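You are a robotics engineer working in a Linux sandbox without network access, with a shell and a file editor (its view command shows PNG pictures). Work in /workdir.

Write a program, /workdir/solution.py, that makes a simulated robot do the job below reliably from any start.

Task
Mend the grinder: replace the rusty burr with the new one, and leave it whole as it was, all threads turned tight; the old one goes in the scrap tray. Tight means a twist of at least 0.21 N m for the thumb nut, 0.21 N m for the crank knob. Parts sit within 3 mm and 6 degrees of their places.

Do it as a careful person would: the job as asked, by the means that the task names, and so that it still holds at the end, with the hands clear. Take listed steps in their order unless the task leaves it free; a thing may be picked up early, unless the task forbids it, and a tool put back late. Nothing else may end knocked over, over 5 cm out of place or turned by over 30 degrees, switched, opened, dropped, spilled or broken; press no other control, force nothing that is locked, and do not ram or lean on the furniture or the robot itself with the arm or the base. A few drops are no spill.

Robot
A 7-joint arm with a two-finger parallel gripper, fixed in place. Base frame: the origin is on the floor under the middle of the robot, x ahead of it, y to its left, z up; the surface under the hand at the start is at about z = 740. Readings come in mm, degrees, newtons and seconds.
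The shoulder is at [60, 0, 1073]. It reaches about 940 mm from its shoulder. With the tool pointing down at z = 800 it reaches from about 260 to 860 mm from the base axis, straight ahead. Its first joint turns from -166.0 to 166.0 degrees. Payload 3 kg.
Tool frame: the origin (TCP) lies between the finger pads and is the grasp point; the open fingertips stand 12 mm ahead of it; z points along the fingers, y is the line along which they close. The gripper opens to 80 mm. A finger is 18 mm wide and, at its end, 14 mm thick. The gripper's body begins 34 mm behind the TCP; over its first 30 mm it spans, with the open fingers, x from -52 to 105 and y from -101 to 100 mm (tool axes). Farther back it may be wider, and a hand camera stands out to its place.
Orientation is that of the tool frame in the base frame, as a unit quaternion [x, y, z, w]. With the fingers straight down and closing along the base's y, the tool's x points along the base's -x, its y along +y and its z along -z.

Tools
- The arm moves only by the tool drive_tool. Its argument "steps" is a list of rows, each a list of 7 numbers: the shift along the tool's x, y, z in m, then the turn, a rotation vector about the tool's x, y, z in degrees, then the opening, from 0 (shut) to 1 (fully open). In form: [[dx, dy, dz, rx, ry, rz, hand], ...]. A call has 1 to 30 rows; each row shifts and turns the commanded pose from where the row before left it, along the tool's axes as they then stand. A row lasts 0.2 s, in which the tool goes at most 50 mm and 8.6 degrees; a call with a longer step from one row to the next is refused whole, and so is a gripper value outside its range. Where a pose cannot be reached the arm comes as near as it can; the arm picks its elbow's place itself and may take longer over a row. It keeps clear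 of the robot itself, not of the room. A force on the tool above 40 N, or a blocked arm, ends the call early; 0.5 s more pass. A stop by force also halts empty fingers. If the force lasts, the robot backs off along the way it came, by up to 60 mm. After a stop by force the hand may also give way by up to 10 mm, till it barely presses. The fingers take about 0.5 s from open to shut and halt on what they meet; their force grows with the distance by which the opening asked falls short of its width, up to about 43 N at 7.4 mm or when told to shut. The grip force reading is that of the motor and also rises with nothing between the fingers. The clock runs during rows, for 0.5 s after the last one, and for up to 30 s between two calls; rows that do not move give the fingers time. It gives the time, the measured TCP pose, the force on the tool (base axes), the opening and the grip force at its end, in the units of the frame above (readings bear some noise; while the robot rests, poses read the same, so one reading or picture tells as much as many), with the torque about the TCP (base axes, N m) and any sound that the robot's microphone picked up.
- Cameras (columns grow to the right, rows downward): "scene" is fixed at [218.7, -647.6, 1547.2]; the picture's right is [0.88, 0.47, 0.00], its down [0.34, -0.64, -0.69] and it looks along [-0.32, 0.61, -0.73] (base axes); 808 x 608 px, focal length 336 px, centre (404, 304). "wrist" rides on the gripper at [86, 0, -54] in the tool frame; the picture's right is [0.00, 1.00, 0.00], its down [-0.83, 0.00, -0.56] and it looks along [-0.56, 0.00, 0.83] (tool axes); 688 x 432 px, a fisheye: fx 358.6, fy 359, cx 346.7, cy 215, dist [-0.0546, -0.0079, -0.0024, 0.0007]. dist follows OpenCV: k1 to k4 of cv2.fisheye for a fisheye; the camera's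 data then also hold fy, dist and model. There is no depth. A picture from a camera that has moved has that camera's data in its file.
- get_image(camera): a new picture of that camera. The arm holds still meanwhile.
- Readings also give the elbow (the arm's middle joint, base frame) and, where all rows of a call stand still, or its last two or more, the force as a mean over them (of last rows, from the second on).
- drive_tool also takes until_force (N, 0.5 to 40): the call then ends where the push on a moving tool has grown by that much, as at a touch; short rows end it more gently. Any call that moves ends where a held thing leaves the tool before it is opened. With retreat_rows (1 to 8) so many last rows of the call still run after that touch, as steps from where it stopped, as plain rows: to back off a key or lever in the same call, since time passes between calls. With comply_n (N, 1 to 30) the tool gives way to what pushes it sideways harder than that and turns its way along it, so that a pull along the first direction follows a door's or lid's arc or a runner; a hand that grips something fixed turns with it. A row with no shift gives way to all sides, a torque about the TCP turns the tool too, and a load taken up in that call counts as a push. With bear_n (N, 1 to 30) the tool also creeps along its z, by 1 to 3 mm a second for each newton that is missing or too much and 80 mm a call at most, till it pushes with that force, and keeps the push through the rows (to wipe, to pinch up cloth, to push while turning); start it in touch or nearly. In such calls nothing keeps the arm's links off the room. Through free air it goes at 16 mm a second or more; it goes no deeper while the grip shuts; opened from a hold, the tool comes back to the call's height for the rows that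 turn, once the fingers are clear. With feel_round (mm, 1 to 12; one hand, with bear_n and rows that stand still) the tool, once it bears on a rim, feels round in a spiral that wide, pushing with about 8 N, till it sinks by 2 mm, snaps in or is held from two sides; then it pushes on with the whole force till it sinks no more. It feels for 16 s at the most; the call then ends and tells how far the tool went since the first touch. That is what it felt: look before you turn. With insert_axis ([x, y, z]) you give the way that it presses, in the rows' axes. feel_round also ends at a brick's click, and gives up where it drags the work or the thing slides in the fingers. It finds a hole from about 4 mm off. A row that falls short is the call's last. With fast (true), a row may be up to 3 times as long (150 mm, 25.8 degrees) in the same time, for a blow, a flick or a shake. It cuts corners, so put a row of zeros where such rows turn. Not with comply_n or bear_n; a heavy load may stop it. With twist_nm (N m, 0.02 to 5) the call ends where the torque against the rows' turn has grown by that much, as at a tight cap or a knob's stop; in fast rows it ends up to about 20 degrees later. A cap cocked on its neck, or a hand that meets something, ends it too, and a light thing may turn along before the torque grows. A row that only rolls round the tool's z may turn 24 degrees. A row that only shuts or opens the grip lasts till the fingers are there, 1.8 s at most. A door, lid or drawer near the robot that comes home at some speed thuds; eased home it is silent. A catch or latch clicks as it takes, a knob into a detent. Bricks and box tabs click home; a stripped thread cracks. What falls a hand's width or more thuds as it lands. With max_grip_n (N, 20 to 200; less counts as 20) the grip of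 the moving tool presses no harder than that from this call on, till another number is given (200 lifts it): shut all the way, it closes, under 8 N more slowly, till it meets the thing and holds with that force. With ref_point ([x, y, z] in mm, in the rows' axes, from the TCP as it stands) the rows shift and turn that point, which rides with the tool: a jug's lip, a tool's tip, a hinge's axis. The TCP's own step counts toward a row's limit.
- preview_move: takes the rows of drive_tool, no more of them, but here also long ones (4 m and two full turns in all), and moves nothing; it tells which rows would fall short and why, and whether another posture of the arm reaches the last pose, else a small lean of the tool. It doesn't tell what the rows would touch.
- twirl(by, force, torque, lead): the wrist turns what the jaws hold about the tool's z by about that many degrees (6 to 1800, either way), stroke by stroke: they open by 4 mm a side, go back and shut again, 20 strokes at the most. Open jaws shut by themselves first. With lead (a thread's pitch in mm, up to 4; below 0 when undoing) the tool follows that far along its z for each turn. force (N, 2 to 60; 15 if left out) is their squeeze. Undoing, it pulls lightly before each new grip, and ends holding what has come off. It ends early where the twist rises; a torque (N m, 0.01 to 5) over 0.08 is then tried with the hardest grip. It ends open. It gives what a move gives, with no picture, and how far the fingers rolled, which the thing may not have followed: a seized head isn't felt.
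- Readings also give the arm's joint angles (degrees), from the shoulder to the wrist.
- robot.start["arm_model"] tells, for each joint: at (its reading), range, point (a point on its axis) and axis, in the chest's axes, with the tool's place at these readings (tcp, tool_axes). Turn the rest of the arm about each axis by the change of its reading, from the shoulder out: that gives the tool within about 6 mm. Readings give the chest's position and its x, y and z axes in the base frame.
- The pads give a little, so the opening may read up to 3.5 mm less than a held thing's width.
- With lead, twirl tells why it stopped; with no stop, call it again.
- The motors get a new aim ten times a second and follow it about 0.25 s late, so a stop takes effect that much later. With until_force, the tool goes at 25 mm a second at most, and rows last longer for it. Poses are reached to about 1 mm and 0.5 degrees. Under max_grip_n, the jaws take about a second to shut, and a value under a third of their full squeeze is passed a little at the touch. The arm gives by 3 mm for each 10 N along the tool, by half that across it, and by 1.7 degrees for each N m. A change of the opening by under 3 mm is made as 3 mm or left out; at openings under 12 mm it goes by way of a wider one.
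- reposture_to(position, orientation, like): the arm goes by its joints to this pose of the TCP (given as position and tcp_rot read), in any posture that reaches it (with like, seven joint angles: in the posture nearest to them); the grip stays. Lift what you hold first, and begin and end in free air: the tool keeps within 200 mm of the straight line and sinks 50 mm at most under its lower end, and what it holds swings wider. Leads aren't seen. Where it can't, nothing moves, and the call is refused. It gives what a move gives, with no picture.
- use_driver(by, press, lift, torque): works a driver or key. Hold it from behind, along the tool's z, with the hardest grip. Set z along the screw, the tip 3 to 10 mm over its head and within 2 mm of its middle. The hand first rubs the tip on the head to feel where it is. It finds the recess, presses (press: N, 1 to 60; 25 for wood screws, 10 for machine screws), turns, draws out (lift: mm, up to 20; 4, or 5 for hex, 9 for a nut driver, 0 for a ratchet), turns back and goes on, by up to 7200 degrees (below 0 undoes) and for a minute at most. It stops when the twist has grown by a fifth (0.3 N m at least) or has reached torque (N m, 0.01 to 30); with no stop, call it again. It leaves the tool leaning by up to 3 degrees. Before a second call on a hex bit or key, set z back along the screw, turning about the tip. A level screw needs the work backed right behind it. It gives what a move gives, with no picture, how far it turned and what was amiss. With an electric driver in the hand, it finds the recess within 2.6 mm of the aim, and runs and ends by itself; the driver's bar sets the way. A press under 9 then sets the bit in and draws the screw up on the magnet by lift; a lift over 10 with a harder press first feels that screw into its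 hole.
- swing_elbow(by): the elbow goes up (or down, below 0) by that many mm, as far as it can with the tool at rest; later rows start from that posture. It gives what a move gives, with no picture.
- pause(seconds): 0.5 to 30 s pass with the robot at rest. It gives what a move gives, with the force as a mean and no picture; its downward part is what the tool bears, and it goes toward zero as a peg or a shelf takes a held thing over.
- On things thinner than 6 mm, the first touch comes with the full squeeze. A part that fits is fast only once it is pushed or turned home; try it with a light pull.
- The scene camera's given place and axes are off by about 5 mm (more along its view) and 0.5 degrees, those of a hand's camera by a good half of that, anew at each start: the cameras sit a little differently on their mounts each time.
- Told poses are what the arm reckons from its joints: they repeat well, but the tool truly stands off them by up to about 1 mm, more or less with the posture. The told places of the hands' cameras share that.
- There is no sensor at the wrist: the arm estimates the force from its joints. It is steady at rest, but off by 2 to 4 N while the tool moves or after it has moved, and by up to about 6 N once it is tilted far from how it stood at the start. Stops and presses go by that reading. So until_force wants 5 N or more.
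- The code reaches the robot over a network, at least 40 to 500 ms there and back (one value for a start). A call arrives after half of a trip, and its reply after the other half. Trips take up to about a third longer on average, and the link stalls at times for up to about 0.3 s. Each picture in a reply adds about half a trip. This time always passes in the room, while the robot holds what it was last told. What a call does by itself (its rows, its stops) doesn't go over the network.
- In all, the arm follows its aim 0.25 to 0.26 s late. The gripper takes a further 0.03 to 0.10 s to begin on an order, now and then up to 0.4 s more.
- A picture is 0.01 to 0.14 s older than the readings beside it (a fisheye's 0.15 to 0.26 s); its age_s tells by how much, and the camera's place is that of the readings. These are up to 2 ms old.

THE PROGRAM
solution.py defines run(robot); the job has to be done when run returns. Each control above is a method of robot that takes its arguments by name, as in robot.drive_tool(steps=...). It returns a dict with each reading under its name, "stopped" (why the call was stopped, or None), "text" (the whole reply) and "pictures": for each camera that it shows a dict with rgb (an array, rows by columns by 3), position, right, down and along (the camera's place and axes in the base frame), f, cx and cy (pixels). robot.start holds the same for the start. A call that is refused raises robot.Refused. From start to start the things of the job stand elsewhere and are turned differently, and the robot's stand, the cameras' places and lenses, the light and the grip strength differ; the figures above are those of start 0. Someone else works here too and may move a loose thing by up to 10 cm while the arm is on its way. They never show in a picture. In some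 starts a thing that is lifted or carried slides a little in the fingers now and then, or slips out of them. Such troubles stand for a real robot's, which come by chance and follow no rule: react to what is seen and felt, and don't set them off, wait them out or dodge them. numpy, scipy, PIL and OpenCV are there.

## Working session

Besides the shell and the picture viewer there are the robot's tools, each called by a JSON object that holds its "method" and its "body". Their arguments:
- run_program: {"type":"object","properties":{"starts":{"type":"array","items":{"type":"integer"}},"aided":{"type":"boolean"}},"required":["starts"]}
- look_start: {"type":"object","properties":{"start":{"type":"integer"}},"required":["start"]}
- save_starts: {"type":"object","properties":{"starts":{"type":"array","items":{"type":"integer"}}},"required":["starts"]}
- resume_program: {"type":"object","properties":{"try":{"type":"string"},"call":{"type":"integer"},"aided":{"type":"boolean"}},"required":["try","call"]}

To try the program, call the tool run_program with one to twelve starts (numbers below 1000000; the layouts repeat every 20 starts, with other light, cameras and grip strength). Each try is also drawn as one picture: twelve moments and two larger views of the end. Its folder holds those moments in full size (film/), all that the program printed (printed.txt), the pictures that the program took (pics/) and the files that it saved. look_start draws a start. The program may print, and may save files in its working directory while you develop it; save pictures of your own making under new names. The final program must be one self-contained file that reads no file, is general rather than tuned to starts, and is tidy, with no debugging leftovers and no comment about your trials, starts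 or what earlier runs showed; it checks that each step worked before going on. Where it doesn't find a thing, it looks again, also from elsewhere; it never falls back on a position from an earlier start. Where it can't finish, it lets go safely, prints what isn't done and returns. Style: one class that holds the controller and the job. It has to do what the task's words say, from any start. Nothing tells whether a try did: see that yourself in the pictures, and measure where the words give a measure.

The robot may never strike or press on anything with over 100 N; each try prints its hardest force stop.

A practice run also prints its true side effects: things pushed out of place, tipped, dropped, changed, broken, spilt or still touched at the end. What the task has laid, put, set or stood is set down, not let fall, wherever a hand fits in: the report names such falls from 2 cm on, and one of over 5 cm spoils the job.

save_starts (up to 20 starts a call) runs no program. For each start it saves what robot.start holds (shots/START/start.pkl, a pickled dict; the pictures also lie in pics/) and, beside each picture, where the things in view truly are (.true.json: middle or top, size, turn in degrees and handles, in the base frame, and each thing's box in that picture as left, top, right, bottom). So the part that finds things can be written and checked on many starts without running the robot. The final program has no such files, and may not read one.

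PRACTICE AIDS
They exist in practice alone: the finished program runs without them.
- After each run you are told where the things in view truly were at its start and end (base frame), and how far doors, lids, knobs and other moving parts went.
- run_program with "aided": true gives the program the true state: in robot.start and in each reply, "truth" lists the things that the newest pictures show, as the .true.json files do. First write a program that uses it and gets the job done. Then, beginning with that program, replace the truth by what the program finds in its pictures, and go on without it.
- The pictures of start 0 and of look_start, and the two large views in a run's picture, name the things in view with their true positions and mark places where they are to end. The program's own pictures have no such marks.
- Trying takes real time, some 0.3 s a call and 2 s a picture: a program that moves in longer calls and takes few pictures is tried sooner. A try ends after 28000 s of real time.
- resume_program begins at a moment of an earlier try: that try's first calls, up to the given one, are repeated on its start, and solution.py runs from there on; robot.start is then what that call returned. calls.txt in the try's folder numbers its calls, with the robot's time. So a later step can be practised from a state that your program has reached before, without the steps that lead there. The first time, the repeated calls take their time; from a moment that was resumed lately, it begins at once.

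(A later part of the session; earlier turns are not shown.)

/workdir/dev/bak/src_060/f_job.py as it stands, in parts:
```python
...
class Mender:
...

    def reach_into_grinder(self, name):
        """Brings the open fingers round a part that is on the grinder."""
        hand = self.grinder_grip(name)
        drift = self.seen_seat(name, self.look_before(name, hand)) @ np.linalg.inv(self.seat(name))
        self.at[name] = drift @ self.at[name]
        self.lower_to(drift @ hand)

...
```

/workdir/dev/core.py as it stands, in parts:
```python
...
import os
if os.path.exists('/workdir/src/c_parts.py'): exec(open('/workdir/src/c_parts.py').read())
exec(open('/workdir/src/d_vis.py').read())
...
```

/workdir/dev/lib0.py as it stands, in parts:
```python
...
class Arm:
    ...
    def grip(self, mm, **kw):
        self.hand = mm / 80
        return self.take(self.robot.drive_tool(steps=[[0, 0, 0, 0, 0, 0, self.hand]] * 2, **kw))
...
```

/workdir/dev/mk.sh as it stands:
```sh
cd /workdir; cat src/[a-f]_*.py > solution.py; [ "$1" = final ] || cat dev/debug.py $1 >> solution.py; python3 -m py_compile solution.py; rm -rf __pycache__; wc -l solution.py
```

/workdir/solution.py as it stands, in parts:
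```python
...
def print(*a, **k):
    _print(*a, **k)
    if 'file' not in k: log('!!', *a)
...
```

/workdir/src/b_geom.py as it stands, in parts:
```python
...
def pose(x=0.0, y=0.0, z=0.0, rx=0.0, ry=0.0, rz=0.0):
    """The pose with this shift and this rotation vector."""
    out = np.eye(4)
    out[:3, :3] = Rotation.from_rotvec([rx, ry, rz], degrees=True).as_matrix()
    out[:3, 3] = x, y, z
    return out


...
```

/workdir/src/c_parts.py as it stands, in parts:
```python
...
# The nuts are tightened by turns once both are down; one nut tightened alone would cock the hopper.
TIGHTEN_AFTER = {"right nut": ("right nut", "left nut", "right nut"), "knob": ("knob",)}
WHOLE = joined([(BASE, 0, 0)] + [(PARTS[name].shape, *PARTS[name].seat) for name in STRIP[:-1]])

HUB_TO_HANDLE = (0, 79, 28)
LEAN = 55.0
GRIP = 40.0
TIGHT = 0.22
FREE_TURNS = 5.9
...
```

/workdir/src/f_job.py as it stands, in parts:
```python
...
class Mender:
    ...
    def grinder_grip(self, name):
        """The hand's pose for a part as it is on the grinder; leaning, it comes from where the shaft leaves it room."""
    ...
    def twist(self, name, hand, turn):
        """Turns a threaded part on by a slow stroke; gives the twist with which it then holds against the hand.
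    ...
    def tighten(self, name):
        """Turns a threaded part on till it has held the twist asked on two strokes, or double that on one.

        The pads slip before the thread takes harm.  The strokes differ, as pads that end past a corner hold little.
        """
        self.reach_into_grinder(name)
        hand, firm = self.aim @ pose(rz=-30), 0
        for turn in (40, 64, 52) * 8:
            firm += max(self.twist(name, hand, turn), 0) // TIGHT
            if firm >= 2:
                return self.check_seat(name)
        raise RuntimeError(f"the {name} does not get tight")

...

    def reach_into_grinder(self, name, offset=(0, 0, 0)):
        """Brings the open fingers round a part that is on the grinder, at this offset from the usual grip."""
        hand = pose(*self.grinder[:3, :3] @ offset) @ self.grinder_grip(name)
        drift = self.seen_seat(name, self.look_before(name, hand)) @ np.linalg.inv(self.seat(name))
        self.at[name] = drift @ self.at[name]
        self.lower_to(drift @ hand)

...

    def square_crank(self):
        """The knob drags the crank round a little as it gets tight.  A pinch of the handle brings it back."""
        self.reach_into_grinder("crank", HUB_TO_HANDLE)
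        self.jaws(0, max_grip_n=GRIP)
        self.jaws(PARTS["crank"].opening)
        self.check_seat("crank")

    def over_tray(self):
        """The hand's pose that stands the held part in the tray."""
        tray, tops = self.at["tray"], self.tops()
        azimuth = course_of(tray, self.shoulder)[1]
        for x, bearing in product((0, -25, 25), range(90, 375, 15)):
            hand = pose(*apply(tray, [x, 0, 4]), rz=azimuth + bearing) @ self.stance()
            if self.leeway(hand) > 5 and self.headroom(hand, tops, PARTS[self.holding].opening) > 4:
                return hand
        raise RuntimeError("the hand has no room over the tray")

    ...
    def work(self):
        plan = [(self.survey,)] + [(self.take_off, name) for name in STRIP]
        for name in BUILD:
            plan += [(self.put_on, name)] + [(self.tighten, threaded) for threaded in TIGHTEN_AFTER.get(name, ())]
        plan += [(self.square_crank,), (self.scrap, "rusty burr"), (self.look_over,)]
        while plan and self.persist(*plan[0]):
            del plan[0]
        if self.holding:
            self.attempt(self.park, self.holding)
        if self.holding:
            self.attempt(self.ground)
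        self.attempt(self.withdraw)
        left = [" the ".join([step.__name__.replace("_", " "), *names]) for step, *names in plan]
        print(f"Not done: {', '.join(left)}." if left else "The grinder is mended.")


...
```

```bash
cd /workdir; sed -n '/persist tighten/,$p' runs/061_start114/log.txt | cut -c1-250
```

```text
== persist tighten knob #551 t=1341 cpu=7
  #555 press 0.2 [ 0.12 -0.  ] [-0.3, 0.7, 2.2] 
  #576 seat knob 0.81 [-1.   0.6  1.5  0.9  1.7 -0. ] ERR [-1.   1.9  2.4] yaw -45.0/137.0 tilt 2.0/0
  twists knob -0.03(72)(-1) 0.01(8)(-1) 0.03(-44)(-1) 0.00(-81)(-1) 0.40(-145)(-2) 0.66(-178)(-3)
  twists before (array([  3.4,  38.7, 149.7]), -48.0, 0) (array([  1.3,  -0.2, 143.7]), 137.0, 0) (array([  1.3,  -0.2, 113.7]), -46.0, 0)
== persist square_crank #577 t=1392 cpu=7
  #581 press 0.5 [-0.05  0.49] [-0.5, 0.0, 1.7] 
  #586 seat crank 0.65 [ 0.1 -2.1  5.3 -0.4  0.3 -2.1] ERR [-2.  -0.5  5.9] yaw -47.1/-47.0 tilt 0.5/0
!! Trouble: the crank does not sit right.
  #590 press 0.3 [0.01 0.18] [-0.5, -0.7, 0.1] 
  #595 seat crank 0.72 [-0.2 -2.9  2.5 -0.2  0.3 -1.5] ERR [-3.1 -0.7  3.2] yaw -46.6/-47.0 tilt 0.3/0
  twists after (array([  2.7,  39.4, 149.7]), -47.0, 0) (array([  1.3,  -0.2, 143.7]), 139.0, 0) (array([  1.3,  -0.2, 113.7]), -46.0, 0)
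== persist tighten knob #596 t=1419 cpu=7
  #600 press 0.2 [ 0.12 -0.01] [-0.8, -0.2, 0.8] 
  #606 seat knob 0.73 [-0.5  0.1  0.4  0.1  0.8 -0. ] ERR [-1.   1.3  1.2] yaw -45.0/123.0 tilt 0.8/0
  twists knob 0.49(168)(-3)
  twists before (array([  3.4,  38.7, 149.7]), -48.0, 0) (array([  1.3,  -0.2, 143.7]), 123.0, 0) (array([  1.3,  -0.2, 113.7]), -46.0, 0)
== persist square_crank #607 t=1437 cpu=8
  #611 press 0.3 [-0.19  0.22] [-1.5, 0.1, 0.8] 
  #616 seat crank 0.67 [-0.  -2.7  5.7  0.1 -0.1 -2.1] ERR [-2.8 -0.9  6.5] yaw -47.1/-47.0 tilt 0.1/0
!! Trouble: the crank does not sit right.
  #620 press 0.1 [-0.11 -0.5 ] [-0.1, -0.1, 1.8] 
  #625 seat crank 0.62 [ 0.2 -1.4  4.1 -0.5  0.5 -1.5] ERR [-1.6  0.2  4.5] yaw -46.5/-47.0 tilt 0.7/0
!! Trouble: the crank does not sit right.
  #629 press -0.0 [-0.03  0.14] [0.2, 0.4, 2.0] 
  #634 seat crank 0.74 [-0.1 -3.2  2.3  0.5  0.3 -1.3] ERR [-3.6 -1.1  3.5] yaw -46.4/-46.0 tilt 0.6/0
!! Trouble: the crank does not sit right.
  #638 press -0.2 [-0.22  0.47] [-0.7, 0.5, 1.3] 
  #643 seat crank 0.66 [ 0.1 -2.2  5.  -0.4  0.  -1. ] ERR [-1.7  0.1  5.6] yaw -46.0/-46.0 tilt 0.4/0
!! Trouble: the crank does not sit right.
  #647 press 0.4 [ 0.23 -0.06] [0.2, -0.7, 2.4] 
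  #652 seat crank 0.72 [-0.1 -3.   3.2 -0.3  0.4 -0.7] ERR [-2.4 -0.4  3.8] yaw -45.7/-46.0 tilt 0.5/0
  twists after (array([  2. ,  38.7, 149.7]), -46.0, 0) (array([  1.3,  -0.2, 143.7]), 125.0, 0) (array([  1.3,  -0.2, 113.7]), -45.0, 0)
== persist tighten knob #653 t=1500 cpu=9
  #657 press 0.3 [-0.28  0.56] [0.4, -0.2, 1.0] 
  #669 seat knob 0.74 [-0.7  0.5  1.   0.8  0.9 -0. ] ERR [-1.   1.7  1.8] yaw -45.0/119.0 tilt 1.2/0
  twists knob 0.33(167)(-1) -0.06(166)(-2) 0.24(164)(-3)
  twists before (array([  3.4,  38.7, 149.7]), -48.0, 0) (array([  1.3,  -0.2, 143.7]), 119.0, 0) (array([  1.3,  -0.2, 113.7]), -46.0, 0)
== persist square_crank #670 t=1533 cpu=9
  #674 press -0.1 [-0.42 -0.32] [-0.1, 0.4, 0.9] 
  #679 seat crank 0.64 [-0.1 -1.8  4.9 -0.3  0.2 -2.1] ERR [-2.  -0.2  5.5] yaw -47.1/-47.0 tilt 0.4/0
!! Trouble: the crank does not sit right.
  #683 press -0.1 [ 0.01 -0.11] [0.2, 0.4, 1.8] 
  #688 seat crank 0.71 [-0.1 -3.   3.6 -0.1  0.2 -1.6] ERR [-3.1 -0.8  4.4] yaw -46.6/-47.0 tilt 0.2/0
  twists after (array([  2.7,  39.4, 149.7]), -47.0, 0) (array([  1.3,  -0.2, 143.7]), 120.0, 0) (array([  1.3,  -0.2, 113.7]), -46.0, 0)
```

```bash
cd /workdir; python3 - <<'E'
s=open('src/f_job.py').read()
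def rep(a,b):
    global s
    assert s.count(a)==1,(a,s.count(a)); s=s.replace(a,b)
rep('''    def reach_into_grinder(self, name, offset=(0, 0, 0)):
        """Brings the open fingers round a part that is on the grinder, at this offset from the usual grip."""
        hand = pose(*self.grinder[:3, :3] @ offset) @ self.grinder_grip(name)
''','''    def reach_into_grinder(self, name):
        """Brings the open fingers round a part that is on the grinder."""
        hand = self.grinder_grip(name)
''')
a=s.index('    def square_crank'); b=s.index('    def over_tray'); s=s[:a]+s[b:]
rep('(self.square_crank,), ','')
rep('''till it has held the twist asked on two strokes, or double that on one.''','''till it has held the twist asked on two strokes, or far more on one.''')
rep('''            firm += max(self.twist(name, hand, turn), 0) // TIGHT
''','''            twist = self.twist(name, hand, turn)
            firm += sum(twist > limit for limit in (TIGHT, AMPLY_TIGHT))
''')
open('src/f_job.py','w').write(s)
s=open('src/c_parts.py').read()
rep('HUB_TO_HANDLE = (0, 79, 28)\n','')
rep('TIGHT = 0.22','TIGHT, AMPLY_TIGHT = 0.22, 0.36')
rep('("right nut", "left nut", "right nut")','("right nut", "left nut") * 2')
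open('src/c_parts.py','w').write(s)
E
sh dev/mk.sh final; python3 - <<'E'
import ast,re,collections
src=open('/workdir/solution.py').read(); t=ast.parse(src)
words=collections.Counter(re.findall(r'[A-Za-z_]\w*',src))
for n in ast.walk(t):
    if isinstance(n,(ast.FunctionDef,ast.ClassDef)):
        uses=sum(1 for x in ast.walk(t) if (isinstance(x,ast.Name) and x.id==n.name and isinstance(x.ctx,ast.Load)) or (isinstance(x,ast.Attribute) and x.attr==n.name))
        if not uses: print('unused def',n.name)
    if isinstance(n,ast.FunctionDef):
        st={x.id for x in ast.walk(n) if isinstance(x,ast.Name) and isinstance(x.ctx,ast.Store)}|{a.arg for a in n.args.args}
        ld={x.id for x in ast.walk(n) if isinstance(x,ast.Name) and isinstance(x.ctx,ast.Load)}
        if st-ld-{'_','self'}: print(n.name,st-ld-{'_','self'})
ld={x.id for x in ast.walk(t) if isinstance(x,ast.Name) and isinstance(x.ctx,ast.Load)}
for n in t.body:
    if isinstance(n,ast.Assign):
        for x in ast.walk(n):
            if isinstance(x,ast.Name) and isinstance(x.ctx,ast.Store) and x.id not in ld: print('unused',x.id)
E
awk 'length>120' solution.py; cat src/b_geom.py src/d_vis.py
```

```text
1538 solution.py
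unused def run
unused def __init__

# ---------------------------------------------------------------- poses

def pose(x=0.0, y=0.0, z=0.0, rx=0.0, ry=0.0, rz=0.0):
    """The pose with this shift and this rotation vector."""
    out = np.eye(4)
    out[:3, :3] = Rotation.from_rotvec([rx, ry, rz], degrees=True).as_matrix()
    out[:3, 3] = x, y, z
    return out


def between(a, b):
    """The shift and rotation vector that lead from pose a to pose b, in a's axes."""
    step = np.linalg.inv(a) @ b
    return np.r_[step[:3, 3], Rotation.from_matrix(step[:3, :3]).as_rotvec(degrees=True)]


def blend(a, b, share):
    """The pose that lies this share of the straight way from a to b."""
    return a @ pose(*share * between(a, b))


def apply(frame, points):
    return np.asarray(points, float) @ frame[:3, :3].T + frame[:3, 3]


def raised(frame, dz):
    return pose(z=dz) @ frame


def at_height(frame, z):
    return raised(frame, z - frame[2, 3])


def yaw_of(frame):
    return np.degrees(np.arctan2(frame[1, 0], frame[0, 0]))


def tilt_of(frame):
    return np.degrees(np.arccos(np.clip(frame[2, 2], -1, 1)))


def upright(frame):
    return pose(*frame[:3, 3], rz=yaw_of(frame))


def wrap(angle, period=360.0):
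    return (angle + period / 2) % period - period / 2


def hand_pose(x, y, z, heading, lean=0.0):
    """Fingers down, the camera's side toward heading, fingertips leaning that way too."""
    return pose(x, y, z, rz=heading) @ pose(rx=180) @ pose(ry=lean)


def grid(*axes):
    return np.stack(np.meshgrid(*axes, indexing="ij"), -1).reshape(-1, len(axes)).astype(float)


def span(reach, step):
    """Evenly spaced values from -reach to reach, with zero among them."""
    count = int(reach // step)
    return np.arange(-count, count + 1) * float(step)


def attitudes(period, most, step):
    """Turns about step apart, tilted by most at most, for a thing that looks the same after a spin of period."""
    tilts = [(tilt, way) for tilt in np.arange(0, most + 1, step)
             for way in np.linspace(0, 360, 1 + int(360 * np.sin(np.radians(tilt)) / step), endpoint=False)]
    return [pose(rz=way) @ pose(rx=tilt) @ pose(rz=spin - way)
            for tilt, way in tilts for spin in span(period / 2, step)]


# ---------------------------------------------------------------- solid models

Solid = namedtuple("Solid", "is_round x y a b z0 z1")
Shape = namedtuple("Shape", "solids bores edges")


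def rod(radius, z0, z1, x=0.0, y=0.0, top=None):
    """An upright cylinder, or a cone that ends in the radius top."""
    return Solid(True, x, y, radius, radius if top is None else top, z0, z1)


def slab(half_x, half_y, z0, z1, x=0.0, y=0.0):
    return Solid(False, x, y, half_x, half_y, z0, z1)


def in_solids(solids, points, grow=0.0):
    hit = np.zeros(points.shape[:-1], bool)
    for s in solids:
        x, y, z = points[..., 0] - s.x, points[..., 1] - s.y, points[..., 2]
        if s.is_round:
            within = x * x + y * y < (s.a + (s.b - s.a) * (z - s.z0) / (s.z1 - s.z0) + grow) ** 2
        else:
            within = (abs(x) < s.a + grow) & (abs(y) < s.b + grow)
        hit |= within & (z >= s.z0 - grow) & (z <= s.z1 + grow)
    return hit


def in_shape(shape, points, grow=0.0):
    return in_solids(shape.solids, points, grow) & ~in_solids(shape.bores, points, -grow)


def outline(s, z, step):
    """Points round a solid at the height z, and their outward normals."""
    if s.is_round:
        radius = s.a + (s.b - s.a) * (z - s.z0) / (s.z1 - s.z0)
        angles = np.linspace(0, 2 * np.pi, max(16, int(2 * np.pi * radius / step)), endpoint=False)
        normals = np.c_[np.cos(angles), np.sin(angles), 0 * angles]
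        return radius * normals + [s.x, s.y, z], normals
    sides = grid([-s.a, s.a], span(s.b - 0.9, min(step, s.b / 3)), [0])
    ends = grid(span(s.a - 0.9, min(step, s.a / 3)), [-s.b, s.b], [0])
    normals = np.vstack([np.sign(sides) * [1, 0, 0], np.sign(ends) * [0, 1, 0]])
    return np.vstack([sides, ends]) + [s.x, s.y, z], normals


def corners(solids, step):
    """Points round the feet and tops of these solids."""
    return np.vstack([outline(s, z, step)[0] for s in solids for z in (s.z0, s.z1)])


def model(solids, bores=(), step=1.5, plain=()):
    """A shape with its edges, as rows of point, tangent and surface normal.

    Creases have a zero normal.  The other rows lie on round walls and show only
    where a wall turns away from the camera.  Plain solids get no edges.
    """
    body = Shape([*solids, *plain], bores, None)
    up = np.array([0.0, 0.0, 1.0])
    around = np.radians(np.arange(7.5, 360, 15))[:, None, None]
    rows = []
    for s in [*solids, *bores]:
        for z in (s.z0, s.z1):
            points, normals = outline(s, z, step)
            filled = in_shape(body, points + 0.3 * (np.cos(around) * normals + np.sin(around) * up)).mean(0)
            crease = (abs(filled - 0.5) > 0.05) & (abs(filled - 0.5) < 0.45)
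            rows.append(np.c_[points, np.cross(up, normals), 0 * normals][crease])
    for s in (s for s in solids if s.is_round):
        slope = (s.b - s.a) / (s.z1 - s.z0)
        for z in np.arange(s.z0 + step / 2, s.z1, step):
            points, normals = outline(s, z, (s.a + slope * (z - s.z0)) / 8)
            bare = ~in_shape(body, points + 0.3 * normals)
            rows.append(np.c_[points, np.c_[up + slope * normals, normals - slope * up] / np.hypot(1, slope)][bare])
    return body._replace(edges=np.vstack(rows))


def joined(items):
    """One shape made of several, each shifted by its x and z."""
    def moved(field):
        return [s._replace(x=s.x + x, z0=s.z0 + z, z1=s.z1 + z) for shape, x, z in items for s in shape[field]]
    return Shape(moved(0), moved(1), np.vstack([shape.edges + [x, 0, z, *[0] * 6] for shape, x, z in items]))


def skin(solids, step):
    """Points all over these solids, about step apart."""
    clouds = []
    for s in solids:
        limits = ((s.x - s.a, s.x + s.a), (s.y - s.b, s.y + s.b), (s.z0, s.z1))
        points = grid(*(np.linspace(low, high, 2 + int((high - low) / step)) for low, high in limits))
        clouds.append(points[in_solids([s], points, 3) & ~in_solids([s], points, -step / 2)])
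    return np.vstack(clouds)

# ---------------------------------------------------------------- pictures

Shot = namedtuple("Shot", "rgb tone camera lens tool room")


def develop(picture, mount, tool, width):
    """A shot: the picture, a copy that brings out dark edges and those of colour, and its poses."""
    camera = np.eye(4)
    camera[:3] = np.column_stack([picture[key] for key in ("right", "down", "along", "position")])
    rgb = cv2.GaussianBlur(np.asarray(picture["rgb"], np.float32), (0, 0), 0.8)
    tone = np.sqrt((rgb + 12) / (np.median(rgb[:300, 150:-150]) + 12)).astype(np.float32)
    grey = tone.mean(2, keepdims=True)
    tone = grey + 3 * cv2.GaussianBlur(tone - grey, (0, 0), 0.8)
    lens = (picture["f"], picture["fy"], picture["cx"], picture["cy"], np.asarray(picture["dist"], float))
    shot = Shot(rgb, tone, camera @ mount, lens, tool, None)
    return shot._replace(room=open_view(shot, width))


def project(shot, points):
    """Pixels (column, row) of points in the fisheye picture."""
    fx, fy, cx, cy, k = shot.lens
    local = (points - shot.camera[:3, 3]) @ shot.camera[:3, :3]
    off_axis = np.hypot(local[..., 0], local[..., 1]) + 1e-9
    angle = np.arctan2(off_axis, local[..., 2])
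    sq = np.minimum(angle, 1.5) ** 2
    scale = angle * (1 + sq * (k[0] + sq * (k[1] + sq * (k[2] + sq * k[3])))) / off_axis
    return np.stack([cx + fx * scale * local[..., 0], cy + fy * scale * local[..., 1]], -1)


def in_frame(shot, pixels, margin=5):
    rows, columns = shot.rgb.shape[:2]
    u, v = pixels[..., 0], pixels[..., 1]
    lit = np.hypot(u - shot.lens[2], v - shot.lens[3]) < 0.95 * shot.lens[0]
    return lit & (u > margin) & (u < columns - margin) & (v > margin) & (v < rows - margin)


def pick_pixels(image, pixels, *channel):
    u = np.clip(np.rint(pixels[..., 0]).astype(int), 0, image.shape[1] - 1)
    v = np.clip(np.rint(pixels[..., 1]).astype(int), 0, image.shape[0] - 1)
    return image[(v, u, *channel)]


def fingers(width):
    """The two fingers in the tool's frame."""
    pieces = ((10.5, -1, 15.5, -8, 12.5), (12, 6, 27, -24, -8), (12, 14, 27, -36, -24))
    return [slab(half, (outer - inner) / 2, z0, z1, y=side * (width + inner + outer) / 2)
            for side in (-1, 1) for half, inner, outer, z0, z1 in pieces]


def covered(shot, solids, frame):
    """Mask of the pixels that these solids cover."""
    mask = np.zeros(shot.rgb.shape[:2], np.uint8)
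    for s in solids:
        points = apply(frame, corners([s], 6))
        if ((points - shot.camera[:3, 3]) @ shot.camera[:3, 2]).min() > 0:
            cv2.fillConvexPoly(mask, cv2.convexHull(project(shot, points).astype(np.int32)), 1)
    return mask > 0


def open_view(shot, width):
    """Mask of the pixels that show the room and not the hand."""
    rows, columns = shot.rgb.shape[:2]
    lit = in_frame(shot, grid(range(rows), range(columns))[:, ::-1]).reshape(rows, columns)
    palm = [slab(21, 17, -60, -34, y=y) for y in range(-85, 86, 34)]
    return lit & ~covered(shot, fingers(width) + palm, shot.tool)


def hidden(shot, points, shape, frame, grow=0.0):
    """Which points lie behind this shape, as the camera sees them."""
    into = np.linalg.inv(frame)
    start = apply(into, points)
    rays = apply(into, shot.camera[:3, 3]) - start
    behind = np.zeros(len(points), bool)
    for s in shape.solids:
        half_x, half_y = (max(s.a, s.b),) * 2 if s.is_round else (s.a, s.b)
        box = np.array([[[s.x - half_x, s.y - half_y, s.z0]], [[s.x + half_x, s.y + half_y, s.z1]]])
        walls = (box + [[[-grow]], [[grow]]] - start) / (rays + 1e-9)
        enter, leave = np.maximum(walls.min(0).max(1), 0.012), np.minimum(walls.max(0).min(1), 1)
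        cross = np.flatnonzero((enter < leave) & ~behind)
        if len(cross):
            inside = start[cross] + np.linspace(enter[cross] + 1e-4, leave[cross] - 1e-4, 16)[..., None] * rays[cross]
            behind[cross] = in_shape(shape._replace(solids=[s]), inside, grow).any(0)
    return behind


def seen_edges(shot, shape, frame, others=()):
    """The shape's edges that show at this pose: rows of point and tangent in its own frame."""
    edges = shape.edges
    rays = apply(np.linalg.inv(frame), shot.camera[:3, 3]) - edges[:, :3]
    rays /= np.linalg.norm(rays, axis=1, keepdims=True)
    edges = edges[(abs((rays * edges[:, 6:]).sum(1)) < 0.063) & (abs((rays * edges[:, 3:6]).sum(1)) < 0.9)]
    edges = edges[pick_pixels(shot.room, project(shot, apply(frame, edges[:, :3])))]
    edges = edges[~hidden(shot, apply(frame, edges[:, :3] + 0.2 * edges[:, 6:]), shape, frame)]
    for other, place in others:
        edges = edges[~hidden(shot, apply(frame, edges[:, :3]), other, place, 0.6)]
    return edges[:, :6]


def edge_pixels(shot, edges, frame):
    """Where edges fall in the picture, and the unit normals across them."""
    pixels = project(shot, apply(frame, edges[:, :3]))
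    along = project(shot, apply(frame, edges[:, :3] + 0.1 * edges[:, 3:])) - pixels
    along /= np.linalg.norm(along, axis=1, keepdims=True) + 1e-12
    return pixels, along[:, ::-1] * [1, -1]


def snap_to_edges(shot, pixels, normals, reach):
    """How far along each normal the picture's edge lies, and how sure it is (0 to 1)."""
    steps = span(reach + 1.5, 0.5)
    lines = pixels[:, None] + steps[:, None] * normals[:, None]
    beside = (normals[:, ::-1] * [1, -1])[:, None]
    profile = sum(cv2.remap(shot.tone, (lines + shift * beside).astype(np.float32), None, cv2.INTER_CUBIC,
                            borderMode=cv2.BORDER_REPLICATE) for shift in (-1.2, 0, 1.2)) / 3
    slope = np.linalg.norm(profile[:, 2:] - profile[:, :-2], axis=2)
    before, here, after, steps = slope[:, :-2], slope[:, 1:-1], slope[:, 2:], steps[2:-2]
    sure = np.clip((here - EDGE_FAINT) / (EDGE_CLEAR - EDGE_FAINT), 0, 1) * (here >= before) * (here >= after)
    best = np.arange(len(pixels)), (sure * here ** 0.3 * np.exp(-(steps / reach) ** 2)).argmax(1)
    bend = np.minimum(before[best] - 2 * here[best] + after[best], -1e-9)
    return steps[best[1]] + np.clip(0.25 * (before[best] - after[best]) / bend, -0.25, 0.25), sure[best]


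def match_edges(shot, edges, frame, reach):
    """Pairs model edges with the picture's: points, their pixels, normals and weights."""
    pixels, normals = edge_pixels(shot, edges, frame)
    offset, sure = snap_to_edges(shot, pixels, normals, reach)
    return edges[:, :3], pixels + offset[:, None] * normals, normals, sure


def misfit(shot, match, frame, reach):
    """Distances across the matched edges, weighted, with strays counting for little."""
    points, pixels, normals, sure = match
    error = ((project(shot, apply(frame, points)) - pixels) * normals).sum(1)
    soft = reach / 3
    return np.sign(error) * soft * np.sqrt(sure * np.log1p((error / soft) ** 2))


def agreement(shots, shape, frame, others=()):
    """The share of the shape's edges that the shots show at this pose; a mere glimpse counts for less."""
    views = [(shot, seen_edges(shot, shape, frame, others)) for shot in shots]
    found = [snap_to_edges(shot, *edge_pixels(shot, edges, frame), 3) for shot, edges in views if len(edges) > 20]
    offset, sure = np.hstack(found + [np.zeros((2, 15))])
    return float(np.mean(sure * np.exp(-(offset / 1.5) ** 4)))


def refine(shots, shape, frame, slack, others=(), axes=None, reaches=(6, 4, 2.5, 2)):
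    """The pose near frame that fits the shots best.

    Slack tells how free it is along and about the given axes, or else its own.
    """
    axes = frame if axes is None else axes
    within = np.linalg.inv(axes) @ frame
    change = np.zeros(6)
    for reach in reaches:
        now = axes @ pose(*change) @ within
        views = [(shot, seen_edges(shot, shape, now, others)) for shot in shots]
        matches = [(shot, match_edges(shot, edges, now, reach)) for shot, edges in views if len(edges)]

        def residuals(values):
            moved = axes @ pose(*values) @ within
            return np.concatenate([values / slack] + [misfit(s, m, moved, reach) for s, m in matches])

        change = least_squares(residuals, change, method="lm", max_nfev=100).x
    return axes @ pose(*change) @ within


def calibrate(shots, shape, frame):
    """The camera's error on its mount, and the pose of an upright shape, from views all round."""
    def remounted(values):
        return [shot._replace(camera=shot.camera @ pose(*values[:6])) for shot in shots]

    def placed(values):
        return frame @ pose(*values[6:9], rz=values[9])

    views = [seen_edges(shot, shape, frame) for shot in shots]
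    fit = np.zeros(10)
    for reach in (12, 8, 6, 4, 2.5, 2):
        matches = [match_edges(shot, edges, placed(fit), reach) for shot, edges in zip(remounted(fit), views)]

        def residuals(values):
            errors = [misfit(s, m, placed(values), reach) for s, m in zip(remounted(values), matches)]
            return np.concatenate([values / [3, 3, 4, 0.4, 0.4, 0.4, 9, 9, 9, 5], *errors])

        fit = least_squares(residuals, fit, method="lm", max_nfev=200).x
    return pose(*fit[:6]), placed(fit), remounted(fit)


def edge_maps(shot):
    """For eight directions, how clearly an edge runs across each pixel or near it."""
    dx, dy = (cv2.Sobel(shot.tone, cv2.CV_32F, *order) / 8 for order in ((1, 0), (0, 1)))
    xx, xy, yy = (dx * dx).sum(2), (dx * dy).sum(2), (dy * dy).sum(2)
    strength, direction = np.sqrt(xx + yy), np.arctan2(2 * xy, xx - yy)
    ridge = (strength / (cv2.dilate(strength, np.ones((3, 3))) + 1e-9)) ** 4
    clear = np.clip((strength - EDGE_FAINT) / (1.5 * EDGE_CLEAR), 0, 1) * ridge * shot.room
    maps = [clear * np.maximum(np.cos(direction - k * np.pi / 4), 0) ** 2 for k in range(8)]
    kernel = cv2.getStructuringElement(cv2.MORPH_ELLIPSE, (5, 5))
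    return np.dstack([cv2.GaussianBlur(cv2.dilate(m.astype(np.float32), kernel), (0, 0), 1) for m in maps])


def search(shots, shape, frames, shifts, others=(), keep=3):
    """The best few distinct poses among all frames, each moved by all shifts (base axes)."""
    maps = [edge_maps(shot) for shot in shots]
    found = []
    for frame in frames:
        hits = [np.zeros((len(shifts), 0))]
        for shot, clear in zip(shots, maps):
            edges = seen_edges(shot, shape, frame, others)
            edges = edges[::1 + len(shots) * len(edges) // 200]
            normals = edge_pixels(shot, edges, frame)[1]
            sector = np.rint(np.arctan2(normals[:, 1], normals[:, 0]) * 8 / np.pi).astype(int) % 8
            hits.append(pick_pixels(clear, project(shot, apply(frame, edges[:, :3]) + shifts[:, None]), sector))
        hits = np.hstack(hits)
        if hits.shape[1] >= 20:
            found.append((hits.mean(1).max(), pose(*shifts[hits.mean(1).argmax()]) @ frame))
    return [frame for _, frame in sorted(found, key=lambda item: -item[0])[:keep]]


def best_fit(shots, shape, starts, slack, others=(), axes=None):
    """Refines each starting pose; gives the best agreement and its pose."""
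    fits = [refine(shots, shape, start, slack, others, axes) for start in starts]
    return max(((agreement(shots, shape, fit, others), fit) for fit in fits),
               key=lambda item: item[0], default=(0.0, None))


def hue(rgb):
    logs = np.log(rgb + 8)
    return logs[..., :2] - logs[..., 1:]


def coloured(shot, colour, bench_hue):
    """Mask of the room's pixels that have this colour."""
    offset = hue(shot.rgb) - bench_hue
    return ((offset > colour[::2]) & (offset < colour[1::2])).all(-1) & shot.room


def peaks(score, least, apart, count):
    """Indices of the highest few local maxima of a map."""
    score, found = score.copy(), []
    while len(found) < count and score.max() > least:
        found.append(np.unravel_index(score.argmax(), score.shape))
        score[tuple(slice(max(i - apart, 0), i + apart + 1) for i in found[-1])] = 0
    return found


def spot_grinder(shot, level):
    """The likeliest pose of the whole grinder, a green column under a red knob, and its agreement."""
    steps = span(700, 8)
    feet = grid(steps + shot.camera[0, 3], steps + shot.camera[1, 3], [level]).reshape(len(steps), -1, 3)
    green, red = (coloured(shot, colour, USUAL_BENCH_HUE) for colour in (GREEN, RED))

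    def share(mask, offsets):
        return np.mean([pick_pixels(mask, project(shot, feet + offset)) for offset in offsets], 0)

    score = (share(green, grid([-25, 0, 25], [-25, 0, 25], [15, 45])) * share(red, grid([-7, 7], [-7, 7], [147]))
             * (1 - share(green | red, outline(rod(130, 0, 1), 0, 50)[0])))
    starts = []
    for cell in peaks(ndimage.gaussian_filter(score, 0.8), 0.1, 8, 3):
        frames = [pose(*feet[cell], rz=yaw) for yaw in range(0, 360, 8)]
        starts += search([shot], WHOLE, frames, grid(span(21, 3), span(21, 3), [0]))
    return best_fit([shot], WHOLE, starts, [9, 9, 3, 0.01, 0.01, 5])
```

```bash
cd /workdir; python3 - <<'E'
import re,glob
fs=sorted(glob.glob('src/[a-f]_*.py'))
for i,f in enumerate(fs):
    s=open(f).read().strip('\n'); open(f,'w').write(('\n\n' if i else '')+s+'\n')
E
sh dev/mk.sh final; grep -n -B3 "^# -----" solution.py | head -40; grep -n "open(\|pickle\|truth\|import" solution.py; cp -r src dev/bak/src_062
```

```text
1539 solution.py
19-from scipy.spatial.transform import Rotation
20-
21-
22:# ---------------------------------------------------------------- poses
--
91-            for tilt, way in tilts for spin in span(period / 2, step)]
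92-
93-
94:# ---------------------------------------------------------------- solid models
--
182-    return np.vstack(clouds)
183-
184-
185:# ---------------------------------------------------------------- the things of the job
--
253-EDGE_FAINT, EDGE_CLEAR = 0.02, 0.06
254-
255-
256:# ---------------------------------------------------------------- pictures
--
514-    return best_fit([shot], WHOLE, starts, [9, 9, 3, 0.01, 0.01, 5])
515-
516-
517:# ---------------------------------------------------------------- the arm's ways
--
656-    return [grip[1:] for grip in sorted(grips, key=lambda grip: grip[0])]
657-
658-
659:# ---------------------------------------------------------------- controller and job
12:from collections import namedtuple
13:from itertools import product
15:import cv2
16:import numpy as np
17:from scipy import ndimage
18:from scipy.optimize import least_squares
19:from scipy.spatial.transform import Rotation
```

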